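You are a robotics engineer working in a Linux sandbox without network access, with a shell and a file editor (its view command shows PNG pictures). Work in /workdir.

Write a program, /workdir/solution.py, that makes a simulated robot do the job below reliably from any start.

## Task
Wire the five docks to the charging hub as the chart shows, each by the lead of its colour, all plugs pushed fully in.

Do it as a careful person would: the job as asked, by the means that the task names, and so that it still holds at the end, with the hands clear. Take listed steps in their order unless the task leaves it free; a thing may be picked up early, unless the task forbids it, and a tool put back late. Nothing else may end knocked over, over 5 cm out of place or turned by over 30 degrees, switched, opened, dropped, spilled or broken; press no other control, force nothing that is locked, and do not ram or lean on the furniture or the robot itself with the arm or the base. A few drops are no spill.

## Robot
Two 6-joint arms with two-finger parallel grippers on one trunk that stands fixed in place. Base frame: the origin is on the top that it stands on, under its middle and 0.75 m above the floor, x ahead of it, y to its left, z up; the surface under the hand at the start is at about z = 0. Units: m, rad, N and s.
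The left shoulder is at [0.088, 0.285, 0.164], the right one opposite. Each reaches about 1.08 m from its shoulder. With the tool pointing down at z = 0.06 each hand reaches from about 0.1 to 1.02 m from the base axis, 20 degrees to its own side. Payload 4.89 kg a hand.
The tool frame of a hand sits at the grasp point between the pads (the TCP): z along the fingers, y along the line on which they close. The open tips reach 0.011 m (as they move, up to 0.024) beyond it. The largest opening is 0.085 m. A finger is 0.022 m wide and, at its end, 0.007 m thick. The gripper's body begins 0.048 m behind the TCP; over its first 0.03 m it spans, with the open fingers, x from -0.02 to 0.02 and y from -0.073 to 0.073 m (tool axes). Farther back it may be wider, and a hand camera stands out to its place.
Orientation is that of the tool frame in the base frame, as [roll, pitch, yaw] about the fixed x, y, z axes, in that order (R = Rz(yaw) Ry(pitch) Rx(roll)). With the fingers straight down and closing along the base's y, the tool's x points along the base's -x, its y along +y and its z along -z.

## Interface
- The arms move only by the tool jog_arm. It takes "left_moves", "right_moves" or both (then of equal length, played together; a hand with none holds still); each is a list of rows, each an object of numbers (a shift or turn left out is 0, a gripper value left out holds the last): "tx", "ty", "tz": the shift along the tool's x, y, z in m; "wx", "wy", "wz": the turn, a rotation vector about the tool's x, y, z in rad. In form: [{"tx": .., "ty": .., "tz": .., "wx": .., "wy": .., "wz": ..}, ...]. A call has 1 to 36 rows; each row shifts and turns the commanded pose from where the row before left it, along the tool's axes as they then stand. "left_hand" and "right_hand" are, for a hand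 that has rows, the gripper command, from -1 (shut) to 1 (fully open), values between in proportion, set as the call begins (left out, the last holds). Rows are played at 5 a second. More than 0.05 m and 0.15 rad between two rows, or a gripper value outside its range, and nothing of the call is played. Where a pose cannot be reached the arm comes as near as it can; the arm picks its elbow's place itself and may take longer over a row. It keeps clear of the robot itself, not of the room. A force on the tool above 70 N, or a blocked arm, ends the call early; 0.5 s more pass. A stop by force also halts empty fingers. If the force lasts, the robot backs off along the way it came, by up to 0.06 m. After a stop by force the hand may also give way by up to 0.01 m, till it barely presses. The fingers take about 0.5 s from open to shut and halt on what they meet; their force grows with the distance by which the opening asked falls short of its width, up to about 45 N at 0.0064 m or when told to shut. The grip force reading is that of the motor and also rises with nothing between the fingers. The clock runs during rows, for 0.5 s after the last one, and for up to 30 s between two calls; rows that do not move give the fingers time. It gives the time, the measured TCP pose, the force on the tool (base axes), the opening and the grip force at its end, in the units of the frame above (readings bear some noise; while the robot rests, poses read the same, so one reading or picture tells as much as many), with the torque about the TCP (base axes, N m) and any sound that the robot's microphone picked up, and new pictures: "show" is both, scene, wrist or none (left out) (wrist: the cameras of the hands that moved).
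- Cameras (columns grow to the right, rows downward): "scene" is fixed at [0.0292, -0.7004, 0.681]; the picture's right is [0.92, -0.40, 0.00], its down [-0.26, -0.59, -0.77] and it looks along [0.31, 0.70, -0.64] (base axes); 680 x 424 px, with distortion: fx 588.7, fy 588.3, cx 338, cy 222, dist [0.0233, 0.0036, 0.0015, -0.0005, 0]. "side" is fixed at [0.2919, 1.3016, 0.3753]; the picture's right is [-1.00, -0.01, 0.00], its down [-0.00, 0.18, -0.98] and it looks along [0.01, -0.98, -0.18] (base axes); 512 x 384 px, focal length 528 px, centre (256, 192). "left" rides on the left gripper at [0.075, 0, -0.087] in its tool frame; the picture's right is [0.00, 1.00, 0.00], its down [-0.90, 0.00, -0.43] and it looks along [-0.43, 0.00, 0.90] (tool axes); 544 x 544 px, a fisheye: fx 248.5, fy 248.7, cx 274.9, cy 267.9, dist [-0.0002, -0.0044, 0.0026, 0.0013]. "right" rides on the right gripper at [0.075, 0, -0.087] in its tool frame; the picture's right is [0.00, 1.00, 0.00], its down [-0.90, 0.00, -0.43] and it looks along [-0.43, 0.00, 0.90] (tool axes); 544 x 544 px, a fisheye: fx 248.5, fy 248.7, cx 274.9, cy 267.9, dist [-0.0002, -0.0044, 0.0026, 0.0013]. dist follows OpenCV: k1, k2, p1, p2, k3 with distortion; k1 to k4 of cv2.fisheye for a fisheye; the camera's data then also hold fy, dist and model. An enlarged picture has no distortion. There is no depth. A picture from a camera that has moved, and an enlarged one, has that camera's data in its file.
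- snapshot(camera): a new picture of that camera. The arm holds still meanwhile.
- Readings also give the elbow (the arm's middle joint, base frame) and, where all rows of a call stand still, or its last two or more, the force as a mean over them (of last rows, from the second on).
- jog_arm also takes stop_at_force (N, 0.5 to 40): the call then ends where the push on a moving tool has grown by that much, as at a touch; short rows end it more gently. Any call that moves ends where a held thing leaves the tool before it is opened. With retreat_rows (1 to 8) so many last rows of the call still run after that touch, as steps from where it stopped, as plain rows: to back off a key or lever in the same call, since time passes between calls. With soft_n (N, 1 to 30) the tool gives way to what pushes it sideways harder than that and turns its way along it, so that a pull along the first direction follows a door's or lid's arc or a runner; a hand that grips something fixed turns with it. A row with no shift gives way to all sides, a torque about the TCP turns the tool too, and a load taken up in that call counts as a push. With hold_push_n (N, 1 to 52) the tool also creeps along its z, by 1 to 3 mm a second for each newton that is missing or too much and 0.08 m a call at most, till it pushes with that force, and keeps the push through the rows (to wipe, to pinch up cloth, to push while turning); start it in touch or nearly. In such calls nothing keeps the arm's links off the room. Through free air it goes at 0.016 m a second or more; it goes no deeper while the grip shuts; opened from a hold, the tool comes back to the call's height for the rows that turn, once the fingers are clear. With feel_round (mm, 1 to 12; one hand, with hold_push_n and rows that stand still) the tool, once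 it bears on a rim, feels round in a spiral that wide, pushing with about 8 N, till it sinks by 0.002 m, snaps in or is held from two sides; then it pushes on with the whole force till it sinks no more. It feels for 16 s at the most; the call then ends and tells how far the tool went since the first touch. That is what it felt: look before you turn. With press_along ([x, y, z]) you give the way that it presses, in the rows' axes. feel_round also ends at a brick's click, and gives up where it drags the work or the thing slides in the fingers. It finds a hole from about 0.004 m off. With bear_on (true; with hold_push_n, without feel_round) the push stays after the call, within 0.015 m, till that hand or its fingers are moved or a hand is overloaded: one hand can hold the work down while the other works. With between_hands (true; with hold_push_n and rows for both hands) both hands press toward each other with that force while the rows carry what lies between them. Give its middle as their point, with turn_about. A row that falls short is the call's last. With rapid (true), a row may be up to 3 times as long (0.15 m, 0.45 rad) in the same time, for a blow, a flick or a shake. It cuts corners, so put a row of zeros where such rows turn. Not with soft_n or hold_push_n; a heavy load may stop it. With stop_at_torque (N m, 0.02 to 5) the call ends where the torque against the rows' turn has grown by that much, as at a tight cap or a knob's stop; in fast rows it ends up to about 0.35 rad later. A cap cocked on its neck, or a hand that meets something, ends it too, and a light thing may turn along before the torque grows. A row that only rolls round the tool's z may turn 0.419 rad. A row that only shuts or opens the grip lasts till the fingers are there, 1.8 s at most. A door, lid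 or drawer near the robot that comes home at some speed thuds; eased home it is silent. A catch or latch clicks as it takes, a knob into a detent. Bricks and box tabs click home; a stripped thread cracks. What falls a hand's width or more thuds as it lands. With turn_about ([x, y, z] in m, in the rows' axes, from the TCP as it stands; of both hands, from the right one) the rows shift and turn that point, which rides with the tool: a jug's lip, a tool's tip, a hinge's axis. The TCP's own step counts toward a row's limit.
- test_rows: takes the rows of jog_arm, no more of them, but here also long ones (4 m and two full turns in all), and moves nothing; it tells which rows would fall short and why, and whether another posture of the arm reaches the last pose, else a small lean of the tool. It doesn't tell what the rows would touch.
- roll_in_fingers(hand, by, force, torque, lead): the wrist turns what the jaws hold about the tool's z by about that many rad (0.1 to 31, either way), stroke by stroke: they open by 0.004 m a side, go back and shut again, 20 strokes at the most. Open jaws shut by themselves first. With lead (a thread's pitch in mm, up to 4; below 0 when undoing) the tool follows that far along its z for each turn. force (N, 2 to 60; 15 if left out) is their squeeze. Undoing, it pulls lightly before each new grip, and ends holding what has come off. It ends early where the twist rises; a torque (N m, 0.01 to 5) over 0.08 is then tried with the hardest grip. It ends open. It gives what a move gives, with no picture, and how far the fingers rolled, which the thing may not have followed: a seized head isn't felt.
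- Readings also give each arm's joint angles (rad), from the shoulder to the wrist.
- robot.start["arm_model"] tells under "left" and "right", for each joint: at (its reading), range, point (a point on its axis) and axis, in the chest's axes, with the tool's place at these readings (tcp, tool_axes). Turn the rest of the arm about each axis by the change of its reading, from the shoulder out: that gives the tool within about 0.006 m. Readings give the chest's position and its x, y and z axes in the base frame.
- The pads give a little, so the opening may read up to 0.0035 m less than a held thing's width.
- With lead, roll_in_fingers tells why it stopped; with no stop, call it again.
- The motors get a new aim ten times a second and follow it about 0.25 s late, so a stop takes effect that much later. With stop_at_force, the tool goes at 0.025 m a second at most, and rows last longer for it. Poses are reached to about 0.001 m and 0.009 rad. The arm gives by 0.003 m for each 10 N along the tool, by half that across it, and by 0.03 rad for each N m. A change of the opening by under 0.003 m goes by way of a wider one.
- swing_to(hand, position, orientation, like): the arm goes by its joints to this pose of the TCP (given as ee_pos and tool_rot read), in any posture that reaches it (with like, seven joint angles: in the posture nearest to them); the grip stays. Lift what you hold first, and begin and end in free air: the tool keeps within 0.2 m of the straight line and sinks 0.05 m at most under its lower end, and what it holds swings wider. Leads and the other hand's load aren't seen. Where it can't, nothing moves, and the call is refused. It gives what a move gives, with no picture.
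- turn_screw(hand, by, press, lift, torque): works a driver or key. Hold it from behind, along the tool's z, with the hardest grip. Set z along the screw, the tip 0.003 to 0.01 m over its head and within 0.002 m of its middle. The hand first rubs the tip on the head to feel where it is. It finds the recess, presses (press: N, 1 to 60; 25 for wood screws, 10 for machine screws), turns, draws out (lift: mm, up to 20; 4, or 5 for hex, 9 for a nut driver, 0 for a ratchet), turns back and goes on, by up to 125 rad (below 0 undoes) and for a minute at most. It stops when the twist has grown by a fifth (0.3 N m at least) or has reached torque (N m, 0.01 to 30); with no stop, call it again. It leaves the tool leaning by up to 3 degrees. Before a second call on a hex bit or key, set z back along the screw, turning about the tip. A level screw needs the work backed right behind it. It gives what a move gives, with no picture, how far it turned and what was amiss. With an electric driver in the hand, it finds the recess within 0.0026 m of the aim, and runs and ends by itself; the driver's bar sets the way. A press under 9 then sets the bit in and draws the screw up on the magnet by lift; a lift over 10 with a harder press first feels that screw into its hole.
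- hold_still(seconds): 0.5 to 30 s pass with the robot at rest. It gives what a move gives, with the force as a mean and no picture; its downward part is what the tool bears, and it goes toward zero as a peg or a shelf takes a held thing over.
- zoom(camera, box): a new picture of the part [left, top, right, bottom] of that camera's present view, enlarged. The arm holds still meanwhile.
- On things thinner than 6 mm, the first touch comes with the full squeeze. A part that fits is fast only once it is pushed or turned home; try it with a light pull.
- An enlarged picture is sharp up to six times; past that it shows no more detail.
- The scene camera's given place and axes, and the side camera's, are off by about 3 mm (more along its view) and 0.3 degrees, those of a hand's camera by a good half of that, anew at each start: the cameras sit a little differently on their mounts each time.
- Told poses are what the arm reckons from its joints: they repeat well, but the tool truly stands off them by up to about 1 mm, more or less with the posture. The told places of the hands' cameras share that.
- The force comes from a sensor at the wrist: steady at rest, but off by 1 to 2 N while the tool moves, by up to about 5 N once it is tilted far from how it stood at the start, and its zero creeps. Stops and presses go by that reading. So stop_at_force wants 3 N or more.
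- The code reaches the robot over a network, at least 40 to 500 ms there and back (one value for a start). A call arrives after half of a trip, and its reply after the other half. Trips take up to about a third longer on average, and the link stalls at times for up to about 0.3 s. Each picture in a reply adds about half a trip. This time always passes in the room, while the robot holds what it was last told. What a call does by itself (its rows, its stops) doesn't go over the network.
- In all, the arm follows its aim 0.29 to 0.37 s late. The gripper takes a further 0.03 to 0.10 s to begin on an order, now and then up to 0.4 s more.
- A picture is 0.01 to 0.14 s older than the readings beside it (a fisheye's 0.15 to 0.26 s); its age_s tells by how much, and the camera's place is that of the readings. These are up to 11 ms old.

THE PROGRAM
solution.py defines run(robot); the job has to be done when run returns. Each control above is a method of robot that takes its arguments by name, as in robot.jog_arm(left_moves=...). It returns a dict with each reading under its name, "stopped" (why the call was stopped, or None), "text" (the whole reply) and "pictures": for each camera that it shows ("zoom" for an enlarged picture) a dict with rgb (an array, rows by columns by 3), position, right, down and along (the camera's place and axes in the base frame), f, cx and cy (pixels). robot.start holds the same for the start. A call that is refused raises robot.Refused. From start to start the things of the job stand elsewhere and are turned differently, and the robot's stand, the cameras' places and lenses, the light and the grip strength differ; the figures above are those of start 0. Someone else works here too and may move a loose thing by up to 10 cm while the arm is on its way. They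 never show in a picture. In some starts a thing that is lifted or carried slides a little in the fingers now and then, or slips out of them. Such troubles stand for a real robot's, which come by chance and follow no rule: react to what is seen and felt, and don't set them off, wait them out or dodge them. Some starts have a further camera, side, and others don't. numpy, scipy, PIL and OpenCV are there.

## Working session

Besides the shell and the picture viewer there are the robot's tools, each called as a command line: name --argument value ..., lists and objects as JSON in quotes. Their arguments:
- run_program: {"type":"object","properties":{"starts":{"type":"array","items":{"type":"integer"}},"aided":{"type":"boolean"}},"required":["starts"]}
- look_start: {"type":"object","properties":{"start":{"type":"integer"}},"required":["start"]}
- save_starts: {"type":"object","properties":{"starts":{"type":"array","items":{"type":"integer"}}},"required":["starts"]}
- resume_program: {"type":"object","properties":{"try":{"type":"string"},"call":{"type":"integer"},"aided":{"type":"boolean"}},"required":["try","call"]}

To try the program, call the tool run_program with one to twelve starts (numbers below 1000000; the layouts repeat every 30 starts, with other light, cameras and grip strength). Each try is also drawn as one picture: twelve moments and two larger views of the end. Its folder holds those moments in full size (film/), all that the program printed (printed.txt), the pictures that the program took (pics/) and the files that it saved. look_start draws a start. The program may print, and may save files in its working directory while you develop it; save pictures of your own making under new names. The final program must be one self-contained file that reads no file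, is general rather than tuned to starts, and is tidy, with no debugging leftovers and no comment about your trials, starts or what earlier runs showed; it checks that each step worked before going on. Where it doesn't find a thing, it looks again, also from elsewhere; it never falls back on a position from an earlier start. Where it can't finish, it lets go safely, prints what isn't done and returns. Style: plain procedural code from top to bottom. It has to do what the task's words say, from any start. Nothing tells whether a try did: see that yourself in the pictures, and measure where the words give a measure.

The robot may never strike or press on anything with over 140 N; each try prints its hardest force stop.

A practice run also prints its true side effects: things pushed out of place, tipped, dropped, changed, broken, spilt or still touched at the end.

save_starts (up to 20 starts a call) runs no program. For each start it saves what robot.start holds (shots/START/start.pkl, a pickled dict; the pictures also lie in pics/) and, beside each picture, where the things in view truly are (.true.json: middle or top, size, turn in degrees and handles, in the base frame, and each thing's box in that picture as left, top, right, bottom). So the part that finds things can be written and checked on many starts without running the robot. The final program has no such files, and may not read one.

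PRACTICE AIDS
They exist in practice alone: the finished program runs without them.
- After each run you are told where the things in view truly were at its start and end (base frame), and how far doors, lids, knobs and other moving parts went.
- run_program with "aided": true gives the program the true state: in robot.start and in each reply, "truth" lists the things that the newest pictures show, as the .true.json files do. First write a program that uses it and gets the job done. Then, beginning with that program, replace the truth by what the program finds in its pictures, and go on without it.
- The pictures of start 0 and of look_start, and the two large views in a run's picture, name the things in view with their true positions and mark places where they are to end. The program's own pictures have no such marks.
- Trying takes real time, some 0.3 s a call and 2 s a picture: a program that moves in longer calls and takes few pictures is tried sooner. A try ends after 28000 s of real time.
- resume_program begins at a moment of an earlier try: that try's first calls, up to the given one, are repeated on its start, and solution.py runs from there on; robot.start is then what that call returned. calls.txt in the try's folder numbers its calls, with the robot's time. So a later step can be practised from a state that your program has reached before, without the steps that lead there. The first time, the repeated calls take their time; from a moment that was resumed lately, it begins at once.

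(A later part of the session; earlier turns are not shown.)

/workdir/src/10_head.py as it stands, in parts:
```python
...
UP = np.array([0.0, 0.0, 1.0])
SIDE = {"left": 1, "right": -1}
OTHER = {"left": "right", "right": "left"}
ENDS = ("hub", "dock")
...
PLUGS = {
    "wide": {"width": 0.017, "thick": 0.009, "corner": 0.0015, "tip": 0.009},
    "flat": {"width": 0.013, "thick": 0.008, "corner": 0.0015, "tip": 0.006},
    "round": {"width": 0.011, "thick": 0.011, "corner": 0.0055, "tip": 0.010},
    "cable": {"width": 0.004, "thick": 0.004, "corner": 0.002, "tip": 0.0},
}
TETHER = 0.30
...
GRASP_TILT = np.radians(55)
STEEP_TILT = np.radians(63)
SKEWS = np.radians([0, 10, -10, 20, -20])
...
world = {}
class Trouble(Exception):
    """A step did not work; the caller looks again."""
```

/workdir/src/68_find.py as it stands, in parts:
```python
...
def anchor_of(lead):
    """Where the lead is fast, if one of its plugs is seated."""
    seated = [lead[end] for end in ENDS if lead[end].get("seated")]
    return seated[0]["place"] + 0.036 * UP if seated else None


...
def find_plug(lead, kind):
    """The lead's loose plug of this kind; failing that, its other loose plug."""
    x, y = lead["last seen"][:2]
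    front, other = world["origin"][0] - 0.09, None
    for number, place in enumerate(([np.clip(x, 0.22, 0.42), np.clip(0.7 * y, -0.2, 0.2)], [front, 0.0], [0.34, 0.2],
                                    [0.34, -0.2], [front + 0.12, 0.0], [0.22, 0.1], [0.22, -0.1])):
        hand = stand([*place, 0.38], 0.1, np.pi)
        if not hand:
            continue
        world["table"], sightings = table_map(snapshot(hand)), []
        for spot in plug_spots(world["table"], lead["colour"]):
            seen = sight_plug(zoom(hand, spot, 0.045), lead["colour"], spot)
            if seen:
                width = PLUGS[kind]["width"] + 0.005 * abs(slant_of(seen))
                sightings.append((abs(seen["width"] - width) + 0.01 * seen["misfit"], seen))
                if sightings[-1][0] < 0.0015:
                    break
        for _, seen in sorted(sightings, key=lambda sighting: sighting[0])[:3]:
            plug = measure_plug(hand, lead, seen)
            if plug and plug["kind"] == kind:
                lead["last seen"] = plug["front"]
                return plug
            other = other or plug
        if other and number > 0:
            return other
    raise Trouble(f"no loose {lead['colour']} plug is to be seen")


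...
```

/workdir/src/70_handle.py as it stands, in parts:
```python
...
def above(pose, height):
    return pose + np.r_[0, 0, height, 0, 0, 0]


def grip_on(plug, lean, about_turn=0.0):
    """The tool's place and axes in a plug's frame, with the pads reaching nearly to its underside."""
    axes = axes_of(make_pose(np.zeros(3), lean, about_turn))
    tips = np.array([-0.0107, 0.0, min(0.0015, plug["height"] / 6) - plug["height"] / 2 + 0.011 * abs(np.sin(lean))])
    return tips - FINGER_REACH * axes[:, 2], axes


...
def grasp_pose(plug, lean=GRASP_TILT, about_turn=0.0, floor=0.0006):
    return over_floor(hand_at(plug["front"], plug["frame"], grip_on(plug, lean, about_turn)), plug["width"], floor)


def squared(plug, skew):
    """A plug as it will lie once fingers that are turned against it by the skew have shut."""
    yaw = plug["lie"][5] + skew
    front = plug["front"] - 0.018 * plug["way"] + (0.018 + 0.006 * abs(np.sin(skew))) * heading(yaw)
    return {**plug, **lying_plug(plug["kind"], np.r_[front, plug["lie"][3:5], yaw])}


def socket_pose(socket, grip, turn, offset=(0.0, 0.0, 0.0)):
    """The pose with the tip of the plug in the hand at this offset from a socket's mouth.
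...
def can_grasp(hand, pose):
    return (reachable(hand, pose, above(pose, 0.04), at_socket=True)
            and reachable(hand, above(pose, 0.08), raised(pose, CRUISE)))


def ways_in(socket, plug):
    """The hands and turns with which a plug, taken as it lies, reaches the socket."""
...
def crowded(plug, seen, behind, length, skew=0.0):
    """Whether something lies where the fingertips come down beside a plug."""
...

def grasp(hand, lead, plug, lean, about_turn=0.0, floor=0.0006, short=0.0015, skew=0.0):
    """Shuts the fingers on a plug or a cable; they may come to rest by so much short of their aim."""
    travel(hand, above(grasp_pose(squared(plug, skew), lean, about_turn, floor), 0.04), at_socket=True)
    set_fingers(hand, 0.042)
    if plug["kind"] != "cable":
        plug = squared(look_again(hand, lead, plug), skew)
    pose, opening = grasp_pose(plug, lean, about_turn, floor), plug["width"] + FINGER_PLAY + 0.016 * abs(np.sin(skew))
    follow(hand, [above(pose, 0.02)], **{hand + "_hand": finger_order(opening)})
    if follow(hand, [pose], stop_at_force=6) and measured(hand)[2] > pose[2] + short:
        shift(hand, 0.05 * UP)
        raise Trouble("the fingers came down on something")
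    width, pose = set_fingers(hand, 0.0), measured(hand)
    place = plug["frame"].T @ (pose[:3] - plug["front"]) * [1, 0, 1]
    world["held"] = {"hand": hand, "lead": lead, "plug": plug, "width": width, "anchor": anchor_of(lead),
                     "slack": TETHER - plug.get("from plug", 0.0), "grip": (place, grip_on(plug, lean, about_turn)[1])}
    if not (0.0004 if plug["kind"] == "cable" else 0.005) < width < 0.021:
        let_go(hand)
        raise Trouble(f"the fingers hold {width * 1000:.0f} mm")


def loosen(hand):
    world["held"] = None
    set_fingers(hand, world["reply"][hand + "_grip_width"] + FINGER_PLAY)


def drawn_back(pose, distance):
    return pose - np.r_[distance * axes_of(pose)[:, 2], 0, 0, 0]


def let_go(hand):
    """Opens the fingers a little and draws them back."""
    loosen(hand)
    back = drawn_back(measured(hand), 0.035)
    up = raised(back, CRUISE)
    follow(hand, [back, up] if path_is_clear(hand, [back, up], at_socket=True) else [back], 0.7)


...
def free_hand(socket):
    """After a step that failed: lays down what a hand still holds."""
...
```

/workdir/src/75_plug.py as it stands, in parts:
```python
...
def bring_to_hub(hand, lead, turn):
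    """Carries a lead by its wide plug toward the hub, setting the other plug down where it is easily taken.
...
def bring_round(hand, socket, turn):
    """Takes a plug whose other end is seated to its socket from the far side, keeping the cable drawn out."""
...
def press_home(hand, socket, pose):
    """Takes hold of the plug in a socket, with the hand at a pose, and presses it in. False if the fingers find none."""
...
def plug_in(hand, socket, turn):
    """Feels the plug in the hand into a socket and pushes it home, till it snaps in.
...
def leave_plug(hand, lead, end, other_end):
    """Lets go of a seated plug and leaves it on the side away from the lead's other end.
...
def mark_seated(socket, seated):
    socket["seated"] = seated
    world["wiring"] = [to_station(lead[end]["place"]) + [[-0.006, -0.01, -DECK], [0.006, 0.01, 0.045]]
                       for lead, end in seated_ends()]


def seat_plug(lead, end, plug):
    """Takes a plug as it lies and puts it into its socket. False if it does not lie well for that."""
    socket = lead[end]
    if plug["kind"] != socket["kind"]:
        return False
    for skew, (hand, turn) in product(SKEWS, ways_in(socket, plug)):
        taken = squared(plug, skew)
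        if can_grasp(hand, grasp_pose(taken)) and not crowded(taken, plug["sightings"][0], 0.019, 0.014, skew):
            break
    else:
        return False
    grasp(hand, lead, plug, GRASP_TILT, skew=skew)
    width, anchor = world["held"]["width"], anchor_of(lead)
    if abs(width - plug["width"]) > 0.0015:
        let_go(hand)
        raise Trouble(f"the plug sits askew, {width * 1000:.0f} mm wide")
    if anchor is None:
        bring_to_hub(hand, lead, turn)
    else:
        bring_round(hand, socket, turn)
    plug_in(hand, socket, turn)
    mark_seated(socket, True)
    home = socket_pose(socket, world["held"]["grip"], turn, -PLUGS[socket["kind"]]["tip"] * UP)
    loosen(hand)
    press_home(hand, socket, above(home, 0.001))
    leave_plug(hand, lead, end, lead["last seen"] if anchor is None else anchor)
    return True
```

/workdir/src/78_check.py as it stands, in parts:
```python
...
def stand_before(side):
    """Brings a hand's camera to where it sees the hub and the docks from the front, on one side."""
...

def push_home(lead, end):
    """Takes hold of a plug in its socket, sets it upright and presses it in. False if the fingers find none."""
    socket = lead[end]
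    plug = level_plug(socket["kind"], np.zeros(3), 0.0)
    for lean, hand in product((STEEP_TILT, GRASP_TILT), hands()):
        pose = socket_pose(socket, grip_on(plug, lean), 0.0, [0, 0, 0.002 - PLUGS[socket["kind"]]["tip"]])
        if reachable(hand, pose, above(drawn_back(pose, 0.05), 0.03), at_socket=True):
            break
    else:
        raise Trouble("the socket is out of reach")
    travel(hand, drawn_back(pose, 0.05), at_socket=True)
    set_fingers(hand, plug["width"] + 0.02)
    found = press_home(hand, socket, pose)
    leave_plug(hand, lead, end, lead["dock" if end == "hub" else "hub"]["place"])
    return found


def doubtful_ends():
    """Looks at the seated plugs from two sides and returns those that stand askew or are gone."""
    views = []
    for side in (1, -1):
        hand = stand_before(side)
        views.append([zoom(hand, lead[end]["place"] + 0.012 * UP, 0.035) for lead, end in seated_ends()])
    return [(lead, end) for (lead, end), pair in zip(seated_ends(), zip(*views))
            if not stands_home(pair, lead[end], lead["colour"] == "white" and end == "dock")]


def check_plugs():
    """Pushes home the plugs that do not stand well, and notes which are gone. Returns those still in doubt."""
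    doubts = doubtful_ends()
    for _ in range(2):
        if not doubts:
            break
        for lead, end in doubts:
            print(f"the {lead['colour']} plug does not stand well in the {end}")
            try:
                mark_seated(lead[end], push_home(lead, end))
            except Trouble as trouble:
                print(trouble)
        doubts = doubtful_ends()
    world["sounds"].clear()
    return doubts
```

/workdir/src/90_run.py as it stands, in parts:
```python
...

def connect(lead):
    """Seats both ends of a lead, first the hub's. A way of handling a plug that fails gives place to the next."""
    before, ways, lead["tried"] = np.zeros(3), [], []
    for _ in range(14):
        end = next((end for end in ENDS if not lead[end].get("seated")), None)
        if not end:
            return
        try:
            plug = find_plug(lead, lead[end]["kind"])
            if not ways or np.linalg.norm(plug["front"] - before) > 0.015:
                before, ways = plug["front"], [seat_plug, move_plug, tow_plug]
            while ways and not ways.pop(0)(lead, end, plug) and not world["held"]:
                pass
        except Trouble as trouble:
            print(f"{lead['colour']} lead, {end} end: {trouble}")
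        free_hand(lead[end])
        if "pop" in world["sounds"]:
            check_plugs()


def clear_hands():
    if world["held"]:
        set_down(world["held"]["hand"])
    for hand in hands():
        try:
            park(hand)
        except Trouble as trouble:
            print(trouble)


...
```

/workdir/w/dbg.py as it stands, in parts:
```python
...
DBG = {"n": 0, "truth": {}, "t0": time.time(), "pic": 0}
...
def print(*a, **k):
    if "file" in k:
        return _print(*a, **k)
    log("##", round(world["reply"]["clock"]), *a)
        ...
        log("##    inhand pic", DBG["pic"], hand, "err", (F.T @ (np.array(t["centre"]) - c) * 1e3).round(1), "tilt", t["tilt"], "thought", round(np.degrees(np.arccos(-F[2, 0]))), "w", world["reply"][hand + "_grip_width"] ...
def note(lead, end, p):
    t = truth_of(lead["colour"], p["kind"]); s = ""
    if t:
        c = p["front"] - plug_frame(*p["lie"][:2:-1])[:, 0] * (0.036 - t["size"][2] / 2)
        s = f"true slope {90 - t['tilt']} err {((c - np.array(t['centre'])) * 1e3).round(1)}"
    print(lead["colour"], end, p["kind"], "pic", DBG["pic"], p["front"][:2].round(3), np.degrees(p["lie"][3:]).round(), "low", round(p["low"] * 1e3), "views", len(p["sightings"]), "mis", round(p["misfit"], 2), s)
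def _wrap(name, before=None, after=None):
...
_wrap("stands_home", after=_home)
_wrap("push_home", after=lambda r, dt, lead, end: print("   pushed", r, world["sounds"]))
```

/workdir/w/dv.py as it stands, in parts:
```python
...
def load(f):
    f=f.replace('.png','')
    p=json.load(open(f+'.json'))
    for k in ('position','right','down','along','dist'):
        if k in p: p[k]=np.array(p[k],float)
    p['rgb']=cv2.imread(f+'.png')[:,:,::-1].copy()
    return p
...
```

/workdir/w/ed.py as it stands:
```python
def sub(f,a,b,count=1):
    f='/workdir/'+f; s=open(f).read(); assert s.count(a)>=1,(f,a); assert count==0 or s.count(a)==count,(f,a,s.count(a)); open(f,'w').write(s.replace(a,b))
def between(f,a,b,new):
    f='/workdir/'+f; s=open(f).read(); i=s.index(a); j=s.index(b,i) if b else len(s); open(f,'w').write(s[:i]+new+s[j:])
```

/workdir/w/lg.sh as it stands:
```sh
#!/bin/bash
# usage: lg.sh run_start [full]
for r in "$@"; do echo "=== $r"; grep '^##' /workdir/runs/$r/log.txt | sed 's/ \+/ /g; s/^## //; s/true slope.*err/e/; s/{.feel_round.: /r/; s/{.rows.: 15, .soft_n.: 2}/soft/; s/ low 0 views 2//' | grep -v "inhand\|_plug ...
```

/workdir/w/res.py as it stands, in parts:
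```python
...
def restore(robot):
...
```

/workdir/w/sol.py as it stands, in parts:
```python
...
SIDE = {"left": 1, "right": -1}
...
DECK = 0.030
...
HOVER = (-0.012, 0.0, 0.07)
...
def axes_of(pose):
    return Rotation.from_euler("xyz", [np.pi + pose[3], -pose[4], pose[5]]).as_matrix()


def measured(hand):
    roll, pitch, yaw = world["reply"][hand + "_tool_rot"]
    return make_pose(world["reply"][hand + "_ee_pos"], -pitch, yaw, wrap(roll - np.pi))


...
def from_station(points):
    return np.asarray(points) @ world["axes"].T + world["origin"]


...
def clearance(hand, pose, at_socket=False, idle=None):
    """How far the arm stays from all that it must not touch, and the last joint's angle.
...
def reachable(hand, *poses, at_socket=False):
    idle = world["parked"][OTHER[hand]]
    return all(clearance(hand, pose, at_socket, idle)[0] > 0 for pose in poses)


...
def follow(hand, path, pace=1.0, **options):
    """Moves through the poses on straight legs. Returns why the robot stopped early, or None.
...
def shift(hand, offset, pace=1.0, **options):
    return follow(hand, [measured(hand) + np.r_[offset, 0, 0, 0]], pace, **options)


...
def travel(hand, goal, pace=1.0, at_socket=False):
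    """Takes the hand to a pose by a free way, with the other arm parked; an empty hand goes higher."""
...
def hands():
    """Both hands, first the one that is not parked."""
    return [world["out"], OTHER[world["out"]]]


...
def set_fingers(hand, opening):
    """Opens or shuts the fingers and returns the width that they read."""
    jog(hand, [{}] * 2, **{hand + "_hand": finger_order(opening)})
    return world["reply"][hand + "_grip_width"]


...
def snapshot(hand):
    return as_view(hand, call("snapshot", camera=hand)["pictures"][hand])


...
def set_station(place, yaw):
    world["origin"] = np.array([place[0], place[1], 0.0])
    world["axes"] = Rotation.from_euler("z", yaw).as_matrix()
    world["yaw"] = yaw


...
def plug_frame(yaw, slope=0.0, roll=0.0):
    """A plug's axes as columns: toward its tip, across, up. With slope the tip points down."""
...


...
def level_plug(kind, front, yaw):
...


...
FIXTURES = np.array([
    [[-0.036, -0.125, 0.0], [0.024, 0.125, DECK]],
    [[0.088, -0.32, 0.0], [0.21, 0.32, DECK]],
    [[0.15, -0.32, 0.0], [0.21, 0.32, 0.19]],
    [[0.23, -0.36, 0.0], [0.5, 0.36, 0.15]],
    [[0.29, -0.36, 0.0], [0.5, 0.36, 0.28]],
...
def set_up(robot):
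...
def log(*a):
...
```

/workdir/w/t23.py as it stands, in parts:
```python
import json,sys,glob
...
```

```bash
cd /workdir && sed -n 75,244p src/60_plugs.py
```

```text
        spots.append(grid_point(points, row, column))
        score[np.linalg.norm(points - spots[-1], axis=2) < 0.022] = 0
    return spots


def plug_outline(width, longer=0.0):
    """A plug's coloured part as seen from above, and how much each place counts."""
    body = np.minimum(width / 2 - abs(ACROSS), BODY / 2 + longer - abs(AHEAD + BODY / 2))
    neck = np.minimum(np.interp(AHEAD, [-0.037, -0.035, -BODY], [0.0019, 0.0026, 0.0033]) - abs(ACROSS), -0.01 - AHEAD)
    metal = (AHEAD > 0.0005) & (AHEAD < 0.012) & (abs(ACROSS) < 0.008)
    return np.clip(np.maximum(body, neck) / 0.0012 + 0.5, 0, 1), ~metal


def fit_outline(view, share, front, way):
    """Slides, turns and widens a level plug's outline till it fits the pixels of its colour."""
    across = np.cross(UP, way)
    sight = sight_line(view, front)[1]

    def placed(guess):
        turned = np.cos(guess[2]) * way + np.sin(guess[2]) * across
        return front + guess[0] * way + guess[1] * across, turned

    def misses(guess):
        middle, turned = placed(guess)
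        points = middle + AHEAD[..., None] * turned + ACROSS[..., None] * np.cross(UP, turned)
        outline, counts = plug_outline(guess[3], 0.0035 * abs(sight @ turned / sight[2]))
        return (sample(view, points, share) - outline)[counts]

    steps = np.array([0.0003, 0.0003, 0.015, 0.0003])
    fit = least_squares(misses, [0, 0, 0, 0.013], x_scale=steps, max_nfev=25, ftol=1e-3, jac=lambda guess: np.array(
        [(misses(guess + step) - misses(guess - step)) / (2 * step.sum()) for step in np.diag(steps)]).T)
    front, way = placed(fit.x)
    return {"front": front, "way": way, "width": fit.x[3],
            "misfit": 2 * fit.cost / max(plug_outline(fit.x[3])[0].sum(), 1)}


def sight_plug(view, colour, spot):
    """The plug of this colour near a spot in an enlarged view, taken to lie level; or None."""
    pixels = lead_in(view, colour)
    share = pixels["share"]
    inner, outer = plug_outline(0.009)[0], plug_outline(0.02)[0]
    around = (1 - outer) * plug_outline(0.02)[1]
    pattern = (inner / inner.sum() - around / around.sum())[::2, ::2].astype(np.float32)
    guesses = []
    for yaw in np.radians(np.arange(0, 360, 10)):
        points = grid(spot, heading(yaw), heading(yaw + np.pi / 2), (0.09, 0.06), 0.001)
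        row, column, score = peak(cv2.matchTemplate(sample(view, points, share), pattern, cv2.TM_CCORR))
        guesses.append((score, grid_point(points, row - AHEAD[0, 0] / 0.001, column - ACROSS[0, 0] / 0.001), heading(yaw)))
    best = max(guesses, key=lambda guess: guess[0])
    opposite = max((guess for guess in guesses if guess[2] @ best[2] < -0.8), key=lambda guess: guess[0])
    seen = min((fit_outline(view, share, front, way) for _, front, way in (best, opposite)), key=lambda fit: fit["misfit"])
    if seen["misfit"] > 0.45 or not 0.0065 < seen["width"] < 0.028:
        return None
    return {**seen, **pixels}


def slant_of(seen):
    """How far from the side a plug was seen: the camera's offset across it over the camera's height."""
    offset = eye(seen["view"])[0] - seen["front"]
    return offset @ np.cross(UP, seen["way"]) / offset[2]


def plug_frame(yaw, slope=0.0, roll=0.0):
    """A plug's axes as columns: toward its tip, across, up. With slope the tip points down."""
    return Rotation.from_euler("xyz", [roll, slope, yaw]).as_matrix()


def prism(*sections):
    """Points round the sections (place along the plug, width, thickness, corner radius) of a convex part."""
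    turns = np.radians(np.arange(11.25, 360, 22.5))
    ways = np.c_[np.cos(turns), np.sin(turns)]
    return np.vstack([np.c_[np.full(len(ways), along), np.sign(ways) * [width / 2 - corner, thick / 2 - corner] + corner * ways]
                      for along, width, thick, corner in sections])


def plug_parts(kind):
    """A plug's body, strain relief, stub of cable and metal tip."""
    width, thick, corner, tip = PLUGS[kind].values()
    metal = (width - 0.005, thick - 0.005, min(corner, thick / 2 - 0.0025))
    return [prism((0.0, width, thick, corner), (-BODY, width, thick, corner)),
            prism((-BODY, 0.0066, 0.0066, 0.0033), (-0.035, 0.0052, 0.0052, 0.0026)),
            prism((-0.035, 0.004, 0.004, 0.002), (-0.07, 0.004, 0.004, 0.002)),
            prism((0.0, *metal), (tip, *metal))]


def depth_inside(corners, pixels):
    """How far inside the corners' convex hull the pixels lie."""
    hull = cv2.convexHull(corners.astype(np.float32)).reshape(-1, 2)
    normals = (np.roll(hull, -1, axis=0) - hull)[:, ::-1] * [-1, 1]
    normals /= np.linalg.norm(normals, axis=1)[:, None] + 1e-9
    return (normals @ pixels.T - (hull * normals).sum(axis=1)[:, None]).min(axis=0)


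def fit_plug(sightings, kind, lie, free):
    """Fits a plug's outline to the views. Its lie is [x, y, z of its front face, roll, slope, yaw].

    Only the free entries of the lie change. Returns the lie and the share of the outline that is amiss.
    """
    parts, patches = plug_parts(kind), []
    way = plug_frame(*lie[:2:-1])[:, 0]
    middle = lie[:3] - 0.014 * way
    for seen in sightings:
        place, sight = sight_line(seen["view"], middle)
        across = unit(np.cross(sight, way))
        points = grid(middle, np.cross(across, sight), across, (0.054, 0.032), 0.0006)
        blur = 0.0012 * seen["view"]["f"] / np.linalg.norm(middle - place)
        patches.append((seen["view"], project(seen["view"], points).reshape(-1, 2), blur,
                        sample(seen["view"], points, seen["share"]).ravel()))

    def changed(change):
        return lie + np.eye(6)[free].T @ change

    def misses(change):
        now, result = changed(change), []
        frame = plug_frame(*now[:2:-1])
        for view, pixels, blur, share in patches:
            depths = [depth_inside(project(view, now[:3] + part @ frame.T), pixels) / blur for part in parts]
            depth = np.max(depths[:3], axis=0)
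            coloured, metal = np.clip([depth + 0.5, depths[3] + 0.5], 0, 1)
            result.append((share - coloured) * (1 - 0.8 * metal * (1 - coloured)) * np.clip(1.6 + 0.35 * depth, 0.3, 1))
        return np.concatenate(result)

    steps = np.array([0.0003, 0.0003, 0.0003, 0.04, 0.015, 0.015])[free]
    fit = least_squares(misses, np.zeros(len(free)), x_scale=10 * steps, max_nfev=15, ftol=3e-3, jac=lambda change: np.array(
        [(misses(change + step) - misses(change - step)) / (2 * step.sum()) for step in np.diag(steps)]).T)
    return changed(fit.x), 2 * fit.cost / len(patches) / (BODY * 0.015 / 0.0006 ** 2)


def lying_plug(kind, lie):
    """A plug as the fingers meet it: its width and height, and the frame in which to take it."""
    roll = 0.0 if kind == "round" else wrap(2 * lie[3]) / 2
    on_edge = abs(roll) > 0.7
    askew = roll - on_edge * np.sign(roll) * np.pi / 2
    sizes = PLUGS[kind]["width"], PLUGS[kind]["thick"]
    return {"kind": kind, "lie": lie, "front": lie[:3], "way": heading(lie[5]), "roll": roll, "on edge": on_edge,
            "width": sizes[int(on_edge)], "height": sizes[1 - on_edge],
            "frame": plug_frame(lie[5], lie[4], np.sign(askew) * np.clip(abs(askew) - 0.26, 0, 0.26))}


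def level_plug(kind, front, yaw):
    return lying_plug(kind, np.array([front[0], front[1], PLUGS[kind]["thick"] / 2, 0.0, 0.0, yaw]))


def underside(kind, lie):
    return (lie[:3] + np.vstack(plug_parts(kind)[::3]) @ plug_frame(*lie[:2:-1]).T)[:, 2].min()


def plug_from(sightings, kinds):
    """The plug that two sightings from different sides show, or None. One sighting is taken as level."""
    first = sightings[0]
    lie, free = np.r_[first["front"], 0, 0, yaw_of(first["way"])], [0, 1, 5]
    if len(sightings) > 1:
        lines = [sight_line(seen["view"], seen["front"] - 0.01 * seen["way"]) for seen in sightings]
        reach = np.linalg.lstsq(np.c_[lines[0][1], -lines[1][1]], lines[1][0] - lines[0][0], rcond=None)[0]
        way = unit(np.cross(*[np.cross(sight, seen["way"]) for (_, sight), seen in zip(lines, sightings)]))
        way *= np.sign(way @ first["way"])
        lie = np.r_[lines[0][0] + reach[0] * lines[0][1] + 0.01 * way, 0, -np.arcsin(way[2]), yaw_of(way)]
        free = [0, 1, 2, 3, 4, 5]
    fits = [(*fit_plug(sightings, kind, lie + [0, 0, 0, roll, 0, 0], [n for n in free if n != 3 or kind != "round"]), kind)
            for kind in kinds for roll in ([0.0] if kind == "round" else [0.0, np.pi / 2, -0.8, 0.8])]
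    lie, misfit, kind = min(fits, key=lambda fit: fit[1] + 0.012 * abs(np.sin(fit[0][3]))
                            + min(4 * abs(underside(fit[2], fit[0])), 0.02) * (len(sightings) > 1))
    if misfit > MISFIT:
        return None
    low = underside(kind, lie)
    if low < 0.0025:
        lie[:3], low = at_height(first["view"], lie[:3], lie[2] - low), 0.0
    return {**lying_plug(kind, lie), "low": low, "misfit": misfit, "sightings": sightings}
```

```bash
cd /workdir && python3 - <<'EOF'
import sys; sys.path.insert(0,'w')
from ed import *
sub('src/70_handle.py','''def grasp(hand, lead, plug, lean,''','''def note_held(hand, lead, plug, axes):
    """Notes what the shut fingers hold, and how. The axes are the tool's in the plug's frame."""
    place = plug["frame"].T @ (measured(hand)[:3] - plug["front"]) * [1, 0, 1]
    world["held"] = {"hand": hand, "lead": lead, "plug": plug, "grip": (place, axes), "anchor": anchor_of(lead),
                     "width": world["reply"][hand + "_grip_width"], "slack": TETHER - plug.get("from plug", 0.0)}


def grasp(hand, lead, plug, lean,''')
between('src/70_handle.py','''    width, pose = set_fingers(hand, 0.0), measured(hand)''','''    if not (0.0004''','''    width = set_fingers(hand, 0.0)
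    note_held(hand, lead, plug, grip_on(plug, lean, about_turn)[1])
''')
between('src/75_plug.py','def seat_plug(lead',None,'''def carry_in(hand, lead, end, turn):
    """Takes the plug in the hand to its socket and seats it.

    It may tilt in the fingers and snaps before it is quite in, so it is pressed once more with a fresh hold.
    """
    socket, anchor = lead[end], anchor_of(lead)
    home = socket_pose(socket, world["held"]["grip"], turn, [0, 0, 0.001 - PLUGS[socket["kind"]]["tip"]])
    if anchor is None:
        bring_to_hub(hand, lead, turn)
    else:
        bring_round(hand, socket, turn)
    plug_in(hand, socket, turn)
    mark_seated(socket, True)
    loosen(hand)
    press_home(hand, socket, home)
    leave_plug(hand, lead, end, lead["last seen"] if anchor is None else anchor)


def seat_plug(lead, end, plug):
    """Takes a plug as it lies and puts it into its socket. False if it does not lie well for that."""
    socket = lead[end]
    if plug["kind"] != socket["kind"]:
        return False
    for skew, (hand, turn) in product(SKEWS, ways_in(socket, plug)):
        taken = squared(plug, skew)
        if can_grasp(hand, grasp_pose(taken)) and not crowded(taken, plug["sightings"][0], 0.019, 0.014, skew):
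            break
    else:
        return False
    grasp(hand, lead, plug, GRASP_TILT, skew=skew)
    width = world["held"]["width"]
    if abs(width - plug["width"]) > 0.0015:
        let_go(hand)
        raise Trouble(f"the plug sits askew, {width * 1000:.0f} mm wide")
    carry_in(hand, lead, end, turn)
    return True


def take_seated(socket):
    """Takes hold of a plug in its socket, sets it upright and presses it in. Gives the hand, and whether it found one."""
    plug = level_plug(socket["kind"], np.zeros(3), 0.0)
    for lean, hand in product((STEEP_TILT, GRASP_TILT), hands()):
        pose = socket_pose(socket, grip_on(plug, lean), 0.0, [0, 0, 0.002 - PLUGS[socket["kind"]]["tip"]])
        if reachable(hand, pose, above(drawn_back(pose, 0.05), 0.03), at_socket=True):
            travel(hand, drawn_back(pose, 0.05), at_socket=True)
            set_fingers(hand, plug["width"] + 0.02)
            return hand, press_home(hand, socket, pose)
    raise Trouble("the socket is out of reach")


def start_afresh(lead, end, _):
    """For a loose plug that cannot be had: draws out the lead's other plug, to lay the whole lead out anew."""
    socket = lead[OTHER[end]]
    if not socket.get("seated"):
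        return False
    hand, found = take_seated(socket)
    mark_seated(socket, False)
    if not found:
        let_go(hand)
        return True
    frame = plug_frame(world["yaw"] + np.pi, np.pi / 2)
    plug = {**level_plug(socket["kind"], np.zeros(3), 0.0), "front": socket["place"], "frame": frame, "low": 0.0}
    note_held(hand, lead, plug, frame.T @ axes_of(measured(hand)))
    shift(hand, 0.03 * UP, stop_at_force=35)
    if end == "dock":
        carry_in(hand, lead, "hub", 0.0)
    return True

''')
sub('src/10_head.py','OTHER = {"left": "right", "right": "left"}','OTHER = {"left": "right", "right": "left", "hub": "dock", "dock": "hub"}')
between('src/78_check.py','def push_home(lead','def doubtful_ends','')
sub('src/78_check.py','''                mark_seated(lead[end], push_home(lead, end))
''','''                hand, found = take_seated(lead[end])
                mark_seated(lead[end], found)
                leave_plug(hand, lead, end, lead[OTHER[end]]["place"])
''')
sub('src/68_find.py','''"""The lead's loose plug of this kind; failing that, its other loose plug."""''','''"""The lead's loose plug of this kind; failing that, its other loose plug, or None."""''')
sub('src/68_find.py','''            return other
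    raise Trouble(f"no loose {lead['colour']} plug is to be seen")''','''            break
    return other''')
between('src/90_run.py','def connect(lead)','def clear_hands','''def connect(lead):
    """Seats both ends of a lead, first the hub's. A way of handling a plug that fails gives place to the next."""
    before, ways, lead["tried"] = np.zeros(3), [], []
    for _ in range(14):
        end = next((end for end in ENDS if not lead[end].get("seated")), None)
        if not end:
            return
        try:
            plug = find_plug(lead, lead[end]["kind"])
            if not plug:
                print(f"no loose {lead['colour']} plug is to be seen")
                ways = [start_afresh]
                if anchor_of(lead) is None:
                    return
            elif not ways or np.linalg.norm(plug["front"] - before) > 0.015:
                before, ways = plug["front"], [seat_plug, move_plug, tow_plug, start_afresh]
            while ways and not ways.pop(0)(lead, end, plug) and not world["held"]:
                pass
        except Trouble as trouble:
            print(f"{lead['colour']} lead, {end} end: {trouble}")
        free_hand(lead[end])
        if "pop" in world["sounds"]:
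            check_plugs()


''')
sub('w/dbg.py','''_wrap("push_home", after=lambda r, dt, lead, end: print("   pushed", r, world["sounds"]))''','''_wrap("take_seated", before=lambda s: DBG.pop("plug", None), after=lambda r, dt, socket: print("   took seated", r, world["sounds"]))
_wrap("start_afresh", before=lambda *a: print("AFRESH"))''')
sub('w/dbg.py','''def note(lead, end, p):
''','''def note(lead, end, p):
    if not p: return
''')
EOF
cat > w/x_home.py <<'EOF'
CAP = 3000
def tr(colour):
    print([(t["name"], t["centre"], t["tilt"]) for t in DBG["truth"].values() if t["name"].startswith(colour) and "plug" in t["name"]])
def run(robot):
    restore(robot)
    hand = "left"; lead = next(l for l in world["leads"] if l["colour"] == "white"); socket = lead["dock"]
    red = next(l for l in world["leads"] if l["colour"] == "red")
    for e in ENDS: mark_seated(red[e], False)
    mark_seated(socket, False)
    shift(hand, 0.05 * UP, stop_at_force=35)
    follow(hand, [measured(hand) + np.r_[0.0, 0.05, 0.0, 0, 0, 0]], 0.3)
    loosen(hand)
    leave_plug(hand, lead, "dock", lead["hub"]["place"])
    stand_before(-1); snapshot("left"); tr("white")
    world["sounds"].clear()
    connect(lead)
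    print(check_plugs())
    clear_hands()
EOF
./build.sh w/dbg.py w/res.py w/x_home.py
```

```text
1877 solution.py
```

resume_program --try "018_start86" --call 269 --aided true

```text
start 86: the program ran to its end; ended at 1164 s after 282 calls; force stops 0; side effects: none; picture: runs/022_start86/film.png
truly, at the start (base frame, m): red charging lead middle [0.066, 0.117, 0.002]; red wide plug middle [0.095, 0.016, 0.005], turned -152.0 degrees; red small plug middle [0.133, 0.038, 0.004], turned -152.0 degrees; blue charging lead middle [0.242, 0.107, 0.002]; blue wide plug middle [0.193, 0.014, 0.005], turned 165.0 degrees; blue small plug middle [0.236, 0.002, 0.006], turned 164.0 degrees; green charging lead middle [0.159, -0.265, 0.002]; green wide plug middle [0.102, -0.176, 0.005], turned 20.0 degrees; green small plug middle [0.144, -0.162, 0.004], turned 20.0 degrees; yellow charging lead middle [0.367, 0.217, 0.002]; yellow wide plug middle [0.323, 0.122, 0.005], turned 167.0 degrees; yellow small plug middle [0.365, 0.112, 0.006], turned 167.0 degrees; white charging lead middle [0.28, -0.395, 0.002]; white wide plug middle [0.311, -0.294, 0.005], turned -29.0 degrees; white small plug middle [0.349, -0.317, 0.004], turned -29.0 degrees; docked phone middle [0.498, 0.17, 0.105], turned -90.0 degrees
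truly, at the end (base frame, m): red charging lead middle [0.066, 0.117, 0.002]; red wide plug middle [0.095, 0.016, 0.005], turned -152.0 degrees; red small plug middle [0.133, 0.038, 0.004], turned -152.0 degrees; blue charging lead middle [0.425, -0.003, 0.066]; blue wide plug middle [0.324, -0.02, 0.044], turned 90.0 degrees; blue small plug middle [0.436, 0.035, 0.043], turned 116.0 degrees; green charging lead middle [0.38, -0.123, 0.06]; green wide plug middle [0.324, -0.14, 0.044], turned 90.0 degrees; green small plug middle [0.436, -0.1, 0.045], turned 87.0 degrees; yellow charging lead middle [0.424, -0.136, 0.064]; yellow wide plug middle [0.324, -0.1, 0.044], turned 91.0 degrees; yellow small plug middle [0.436, -0.235, 0.043], turned 105.0 degrees; white charging lead middle [0.384, -0.27, 0.07]; white wide plug middle [0.324, -0.18, 0.044], turned 90.0 degrees; white small plug middle [0.436, -0.37, 0.045], turned -89.0 degrees
```

```bash
cd /workdir && w/lg.sh 022_start86; grep -A14 "AFRESH" runs/022_start86/log.txt | cut -c1-230 | head -40
```

```text
=== 022_start86
678 [('white wide plug', [0.324, -0.18, 0.044], 0), ('white small plug', [0.351, -0.248, 0.015], 47)]
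770 white dock flat pic 46 [ 0.358 -0.254] [ -3. 44. -42.] mis 0.06 e [-0.6 0.8 0.7]
795 white lead, dock end: the fingers hold 0 mm
805 white dock flat pic 55 [ 0.358 -0.256] [ 2. 26. -32.] mis 0.02 e [0.1 0.8 0.5]
817 white lead, dock end: the fingers came down on something
828 white dock flat pic 64 [ 0.345 -0.254] [ 16. 1. -21.] mis 0.19 e [-1. 1.3 -0.6]
828 AFRESH
841 took seated ('right', True) set()
894 press wide right 0 r4} [ 1.9 0.8 -11. ] {'snap', 'pop'}
899 press wide right 0 soft [ 0.2 0.2 -8.1] {'snap', 'pop'}
914 check {'snap', 'pop'}
stands False wide [-0. -0.08] 0.65 0.145
921 the white plug does not stand well in the hub
936 took seated ('right', True) {'snap', 'pop'}
967 white dock flat pic 95 [ 0.187 -0.07 ] [ -9. -1. -176.] mis 0.04 e [2. 0.1 1. ]
laid True right [ 0.1 -0.16] [ -0. -1. -156.] 1.4 s
996 white dock flat pic 105 [ 0.102 -0.166] [ 10. 0. -137.] mis 0.06 e [ 0.3 1. -1.1]
1022 white lead, dock end: the plug sits askew, 15 mm wide
1031 white dock flat pic 110 [ 0.103 -0.165] [ 9. 0. -137.] mis 0.04 e [ 0.5 1. -1.1]
laid True right [ 0.17 -0.19] [ -0. 0. -101.] 1.6 s
1072 white dock flat pic 115 [ 0.174 -0.201] [ 4. 0. -84.] mis 0.03 e [ 0.2 1.2 -0.6]
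1121 press flat left 0 r4} [-1.3 -1.1 -9.5] {'snap'}
1129 press flat left 0 soft [-1.2 -0.6 -9. ] {'snap'}
1144 check {'snap'}
stands True flat [ 0.11 -0.27] 0.57 0.003
1152 []
## 828 AFRESH
  [112] t=831.1 right n=8 [ 0.2841 -0.1797  0.1089] [ -0.2 -27.1 179.8] F=[-1.5, -0.5, 0.7] w=0.0852  
  [113] t=832.6 right n=2 [ 0.284  -0.1797  0.1088] [ -0.1 -27.1 179.8] F=[-1.0, -0.4, 0.3] w=0.0369 {'right_hand': -0.12941176470588234} 
  [114] t=835.7 right n=4 [ 0.307  -0.1795  0.0633] [ -0.1 -27.1 179.8] F=[-1.0, -0.1, 0.8] w=0.0369 {'stop_at_force': 6} 
  [115] t=837.0 right n=2 [ 0.3072 -0.1796  0.0635] [ -0.1 -27.2 179.8] F=[-2.7, -0.1, 5.4] w=0.0168 {'right_hand': -1.0} 
  [116] t=840.7 right n=15 [ 0.3054 -0.1796  0.0617] [ -0.7 -31.9 179.2] F=[-2.7, 0.1, 15.7] w=0.0168 {'hold_push_n': 16, 'soft_n': 2} 
## 841    took seated ('right', True) set()
  [117] t=843.0 right n=3 [ 0.306  -0.18    0.0866] [ -0.2 -31.2 179.5] F=[-1.4, -0.4, -0.2] w=0.0168 {'stop_at_force': 35} ['heard: pop']
  [118] t=847.3 right n=17 [ 0.3061 -0.1804  0.4196] [ -0.   -0.1 179.6] F=[-0.8, -0.1, 0.1] w=0.0168  
  [119] t=855.5 right n=36 [ 0.1521 -0.0796  0.4203] [ -0.1   0.1 -90.7] F=[-0.8, 0.2, -0.1] w=0.0168  
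  [120] t=857.0 right n=4 [ 0.1515 -0.0788  0.4202] [ -0.1   0.1 -90.2] F=[-1.0, -0.2, 0.3] w=0.0168  
  [121] t=861.9 right n=21 [ 0.3149 -0.1742  0.1499] [  0.1  -0.  -89.7] F=[-0.6, -0.1, -0.2] w=0.0168  
##    other end at [ 0.14 -0.03]
  [122] t=868.4 right n=29 [ 0.2932 -0.1792  0.141 ] [ -0.8 -31.7 178.9] F=[-1.2, 0.1, 0.7] w=0.0168  
  [123] t=871.7 right n=5 [ 0.2933 -0.1793  0.0859] [ -1.1 -32.  179.2] F=[-1.6, -0.6, 0.3] w=0.0168 {'stop_at_force': 8} 
```

View /workdir/runs/022_start86/film.png

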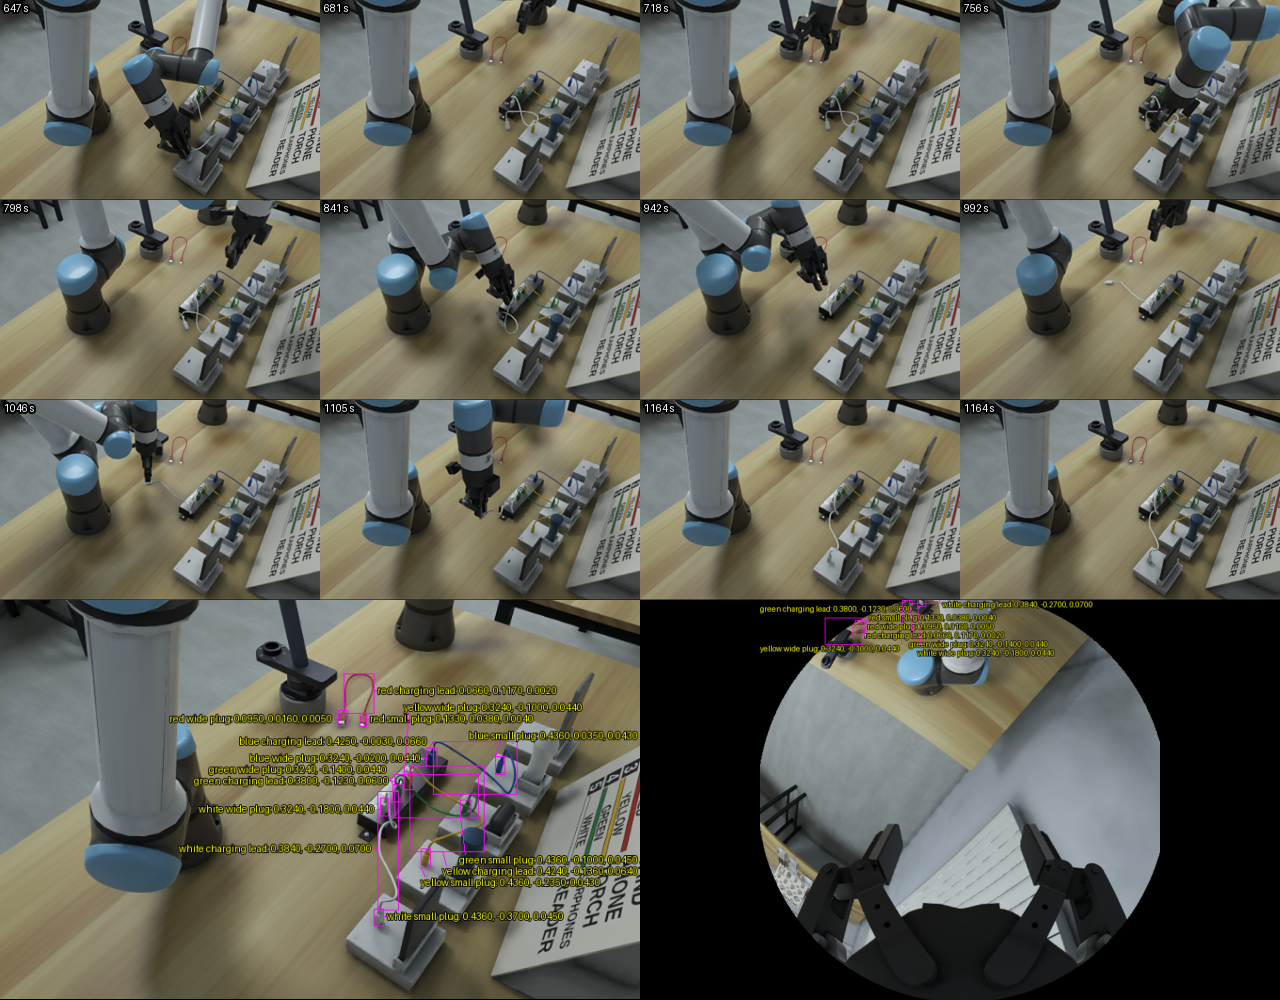

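```bash
cd /workdir && python3 w/t23.py 022; grep -A22 "other end at" runs/022_start86/log.txt | cut -c1-250 | sed -n 2,22p
```

```text
022_start86 white wide [1]0°/44 [137]5°/46 [162]0°/44; white small [1]12°/46 [265]0°/45
  [122] t=868.4 right n=29 [ 0.2932 -0.1792  0.141 ] [ -0.8 -31.7 178.9] F=[-1.2, 0.1, 0.7] w=0.0168  
  [123] t=871.7 right n=5 [ 0.2933 -0.1793  0.0859] [ -1.1 -32.  179.2] F=[-1.6, -0.6, 0.3] w=0.0168 {'stop_at_force': 8} 
  [124] t=873.8 right n=12 [ 0.2936 -0.1801  0.0738] [ -1.  -32.2 179.2] F=[-1.2, -0.8, 0.8] w=0.0168 {'stop_at_force': 3} ["stopped in row 7 (right hand): the force on the tool changed by as much as was asked; the commanded pose now lies on the row'
  [125] t=875.4 right n=5 [ 0.3058 -0.1796  0.0761] [ -0.6 -31.8 179.4] F=[-1.9, -0.3, -0.2] w=0.0168  
  [126] t=877.0 right n=5 [ 0.3061 -0.1793  0.0718] [ -0.7 -31.9 179. ] F=[-0.9, -0.1, 0.0] w=0.0168 {'stop_at_force': 3} ["stopped in row 5 (right hand): the force on the tool changed by as much as was asked; the commanded pose now lies on the row's
  [127] t=894.4 right n=3 [ 0.3073 -0.1787  0.0597] [  0.1 -34.4 178.4] F=[-3.5, -1.5, 2.9] w=0.0171 {'hold_push_n': 16, 'feel_round': 4} ["right hand out of reach, approached as far as the arm can: row 3 (row 3: the arm would meet the robot's body; 
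## 894    press wide right 0 {'feel_round': 4} [  1.9   0.8 -11. ] {'snap', 'pop'}
  [128] t=895.7 right n=2 [ 0.3073 -0.1787  0.0598] [  0.1 -34.4 178.4] F=[-1.2, -1.1, 0.1] w=0.0279 {'right_hand': -0.33882352941176475} 
  [129] t=897.0 right n=3 [ 0.3053 -0.1794  0.0619] [ -0.7 -31.8 179.1] F=[-1.3, -0.8, 0.6] w=0.0279 {'stop_at_force': 6} 
  [130] t=898.3 right n=2 [ 0.3054 -0.1794  0.0629] [ -0.6 -31.8 179.1] F=[-1.9, 0.9, 2.0] w=0.0171 {'right_hand': -1.0} 
  [131] t=899.2 right n=15 [ 0.3056 -0.1793  0.0626] [ -0.6 -32.2 179.1] F=[-2.3, -2.3, 8.4] w=0.0171 {'hold_push_n': 16, 'soft_n': 2} ["right hand out of reach, approached as far as the arm can: row 1 (row 1: the arm would meet the robot's body; sho
## 899    press wide right 0 {'rows': 15, 'soft_n': 2} [ 0.2  0.2 -8.1] {'snap', 'pop'}
  [132] t=901.4 right n=2 [ 0.3055 -0.1793  0.0625] [ -0.6 -32.3 179.1] F=[-0.6, -0.6, -0.3] w=0.0279 {'right_hand': -0.33882352941176475} 
  [133] t=905.3 right n=4 [ 0.2684 -0.18    0.1196] [ -1.1 -32.  178.8] F=[-1.7, -0.2, 0.0] w=0.0279 {'stop_at_force': 6} 
  [134] t=914.1 right n=7 [ 0.2688 -0.2693  0.2499] [ 13.3 -31.9 179.3] F=[-1.5, 0.5, -0.9] w=0.0279 {'stop_at_force': 4} 
## 914 check {'snap', 'pop'}
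  [135] t=916.6 right n=9 [0.288  0.0179 0.1949] [  0.3 -31.5 180. ] F=[-1.9, -1.1, 0.4] w=0.0279  
  [136] t=918.1 right n=2 [0.2881 0.0178 0.1949] [  0.3 -31.5 180. ] F=[-1.9, -0.7, -0.4] w=0.0852 {'right_hand': 1.0} 
  [137] pic65 zoom {'camera': 'right', 'box': [84, 151, 174, 241]}
  [138] pic66 zoom {'camera': 'right', 'box': [143, 210, 233, 300]}
  [139] pic67 zoom {'camera': 'right', 'box': [115, 147, 205, 237]}
```

```bash
cd /workdir && cat > w/t26.py <<'EOF'
import re,glob,pickle,numpy as np
src = ''.join(open(f).read() for f in sorted(glob.glob('/workdir/src/*.py')))
g = {}; exec(src, g)
class R: pass
r = R(); r.start = pickle.load(open('/workdir/shots/86/start.pkl', 'rb')); g['set_up'](r)
print(g['world']['shoulder'])
ok=[]
for f in sorted(glob.glob('/workdir/runs/0[12]*/log.txt')):
    for l in open(f):
        m=re.match(r'\s+\[(\d+)\] t=\S+ (left|right) n=\d+ \[([^\]]+)\] \[([^\]]+)\]',l)
        if not m: continue
        p=np.r_[np.array(m[3].split(),float),np.radians(np.array(m[4].split(),float))]
        s=g['arm_shape'](m[2],p)
        if s is None: continue
        front=np.vstack([s['fingers'],s['hand'],s['wrist']]); moving=np.vstack([front,s['forearm']])
        gaps=np.array([g['bead_gap'](np.vstack([s['fingers'],s['hand']]),s['upper'])-0.025,g['bead_gap'](s['wrist'],s['upper'])-0.025,g['bead_gap'](s['hand'][7:],s['forearm'])-0.01,g['bead_gap'](moving,g['POST_BEADS'])-0.008])*1000
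        if "would meet" in l: print(f[14:27],m[1],m[2],p[:3].round(3),np.degrees(p[3:]).round(),gaps.round(), 'push' if 'hold_push' in l else '')
        else: ok.append(gaps)
ok=np.array(ok); print([np.sort(ok[:,i])[:400:20].round() for i in range(4)])
EOF
python3 w/t26.py
```

```text
{'left': array([0.0601, 0.4199, 0.1642]), 'right': array([ 0.0601, -0.4201,  0.1642])}
011_start34/l 122 left [0.23  0.026 0.038] [   0.   55. -100.] [ 90.  -4. 203.  94.] 
011_start45/l 189 left [ 0.145 -0.047  0.42 ] [   0.   -0. -106.] [342. 241. 122. 135.] 
011_start45/l 190 left [ 0.145 -0.047  0.42 ] [  -0.   -0. -106.] [343. 241. 122. 135.] 
017_start31/l 225 right [ 0.267 -0.254  0.141] [ -0.  56. 117.] [  4. 116. 169. 267.] 
017_start56/l 95 right [ 0.392 -0.236  0.089] [ -1. -37. 180.] [ 67.  -3. 115. 217.] 
018_start80/l 247 right [ 0.451 -0.321  0.077] [  -0.  -38. -180.] [ 58.  -0. 125. 273.] 
018_start80/l 248 right [ 0.45  -0.327  0.08 ] [  0. -38. 180.] [ 59.  -2. 124. 276.] 
018_start86/l 147 right [ 0.396 -0.234  0.08 ] [ -0. -40. 179.] [ 51.  -1. 109. 206.] 
022_start86/l 127 right [ 0.307 -0.179  0.06 ] [  0. -34. 178.] [ 77.  -2.  88. 155.] push
022_start86/l 131 right [ 0.306 -0.179  0.063] [ -1. -32. 179.] [ 84.  -3.  94. 158.] push
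022_start86/l 156 right [ 0.304 -0.18   0.06 ] [ -0. -31. 180.] [ 84.  -3.  95. 158.] push
[array([ 2., 29., 36., 38., 43., 45., 51., 53., 54., 58., 61., 64., 66.,
       68., 70., 72., 75., 76., 78., 80.]), array([-7.,  2.,  6.,  8., 10., 11., 13., 15., 18., 19., 22., 23., 23.,
       25., 26., 27., 29., 30., 31., 32.]), array([ 2.,  8., 15., 18., 21., 27., 31., 32., 36., 42., 44., 49., 52.,
       56., 60., 61., 63., 63., 64., 64.]), array([-6.,  2.,  2.,  4.,  5.,  6.,  6.,  7.,  8.,  9., 10., 12., 13.,
       13., 15., 16., 17., 18., 19., 20.])]
```

```bash
cd /workdir && cat > w/t27.py <<'EOF'
import re,glob,pickle,numpy as np
src = ''.join(open(f).read() for f in sorted(glob.glob('/workdir/src/*.py')))
exec(src)
class R: pass
r = R(); r.start = pickle.load(open('/workdir/shots/86/start.pkl', 'rb')); set_up(r)
world['fixtures']=FIXTURES
for x in (0.274,0.324,0.374):
  for y in (0.05,0,-0.05,-0.1):
    set_station([x,y],0.0); out=[]
    for name,(a,b),kind in [(f'p{i+1}',(0,0.08-0.04*i),'wide') for i in range(5)]+[('red',(0.112,0.27),'flat'),('blue',(0.112,0.135),'round'),('green',(0.112,0),'flat'),('yel',(0.112,-0.135),'round'),('white',(0.112,-0.27),'flat')]:
        s={'place':from_station([a,b,DECK]),'kind':kind}; grip=grip_on(level_plug(kind,np.zeros(3),0),GRASP_TILT); res={}
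        for hand in SIDE:
            idle=world['parked'][OTHER[hand]]
            p=socket_pose(s,grip,0.0); home=above(p,-0.01)
            base=min(clearance(hand,q,True,idle)[0] for q in (p,socket_pose(s,grip,0.0,HOVER)))
            more=min(clearance(hand,q,True,idle)[0] for q in (home-[0,0,0,0,0.07,0],drawn_back(home,0.045)))
            res[hand]=(base,more)
        if any(b>0>=m for b,m in res.values()): out.append(name+' '+' '.join(f"{h[0]}{b*1000:.0f}/{m*1000:.0f}" for h,(b,m) in res.items()))
    print(x,y,'; '.join(out))
EOF
python3 w/t27.py
```

```text
0.274 0.05 
0.274 0 
0.274 -0.05 
0.274 -0.1 
0.324 0.05 
0.324 0 
0.324 -0.05 
0.324 -0.1 
0.374 0.05 
0.374 0 
0.374 -0.05 
0.374 -0.1 white l38/38 r5/-13
```

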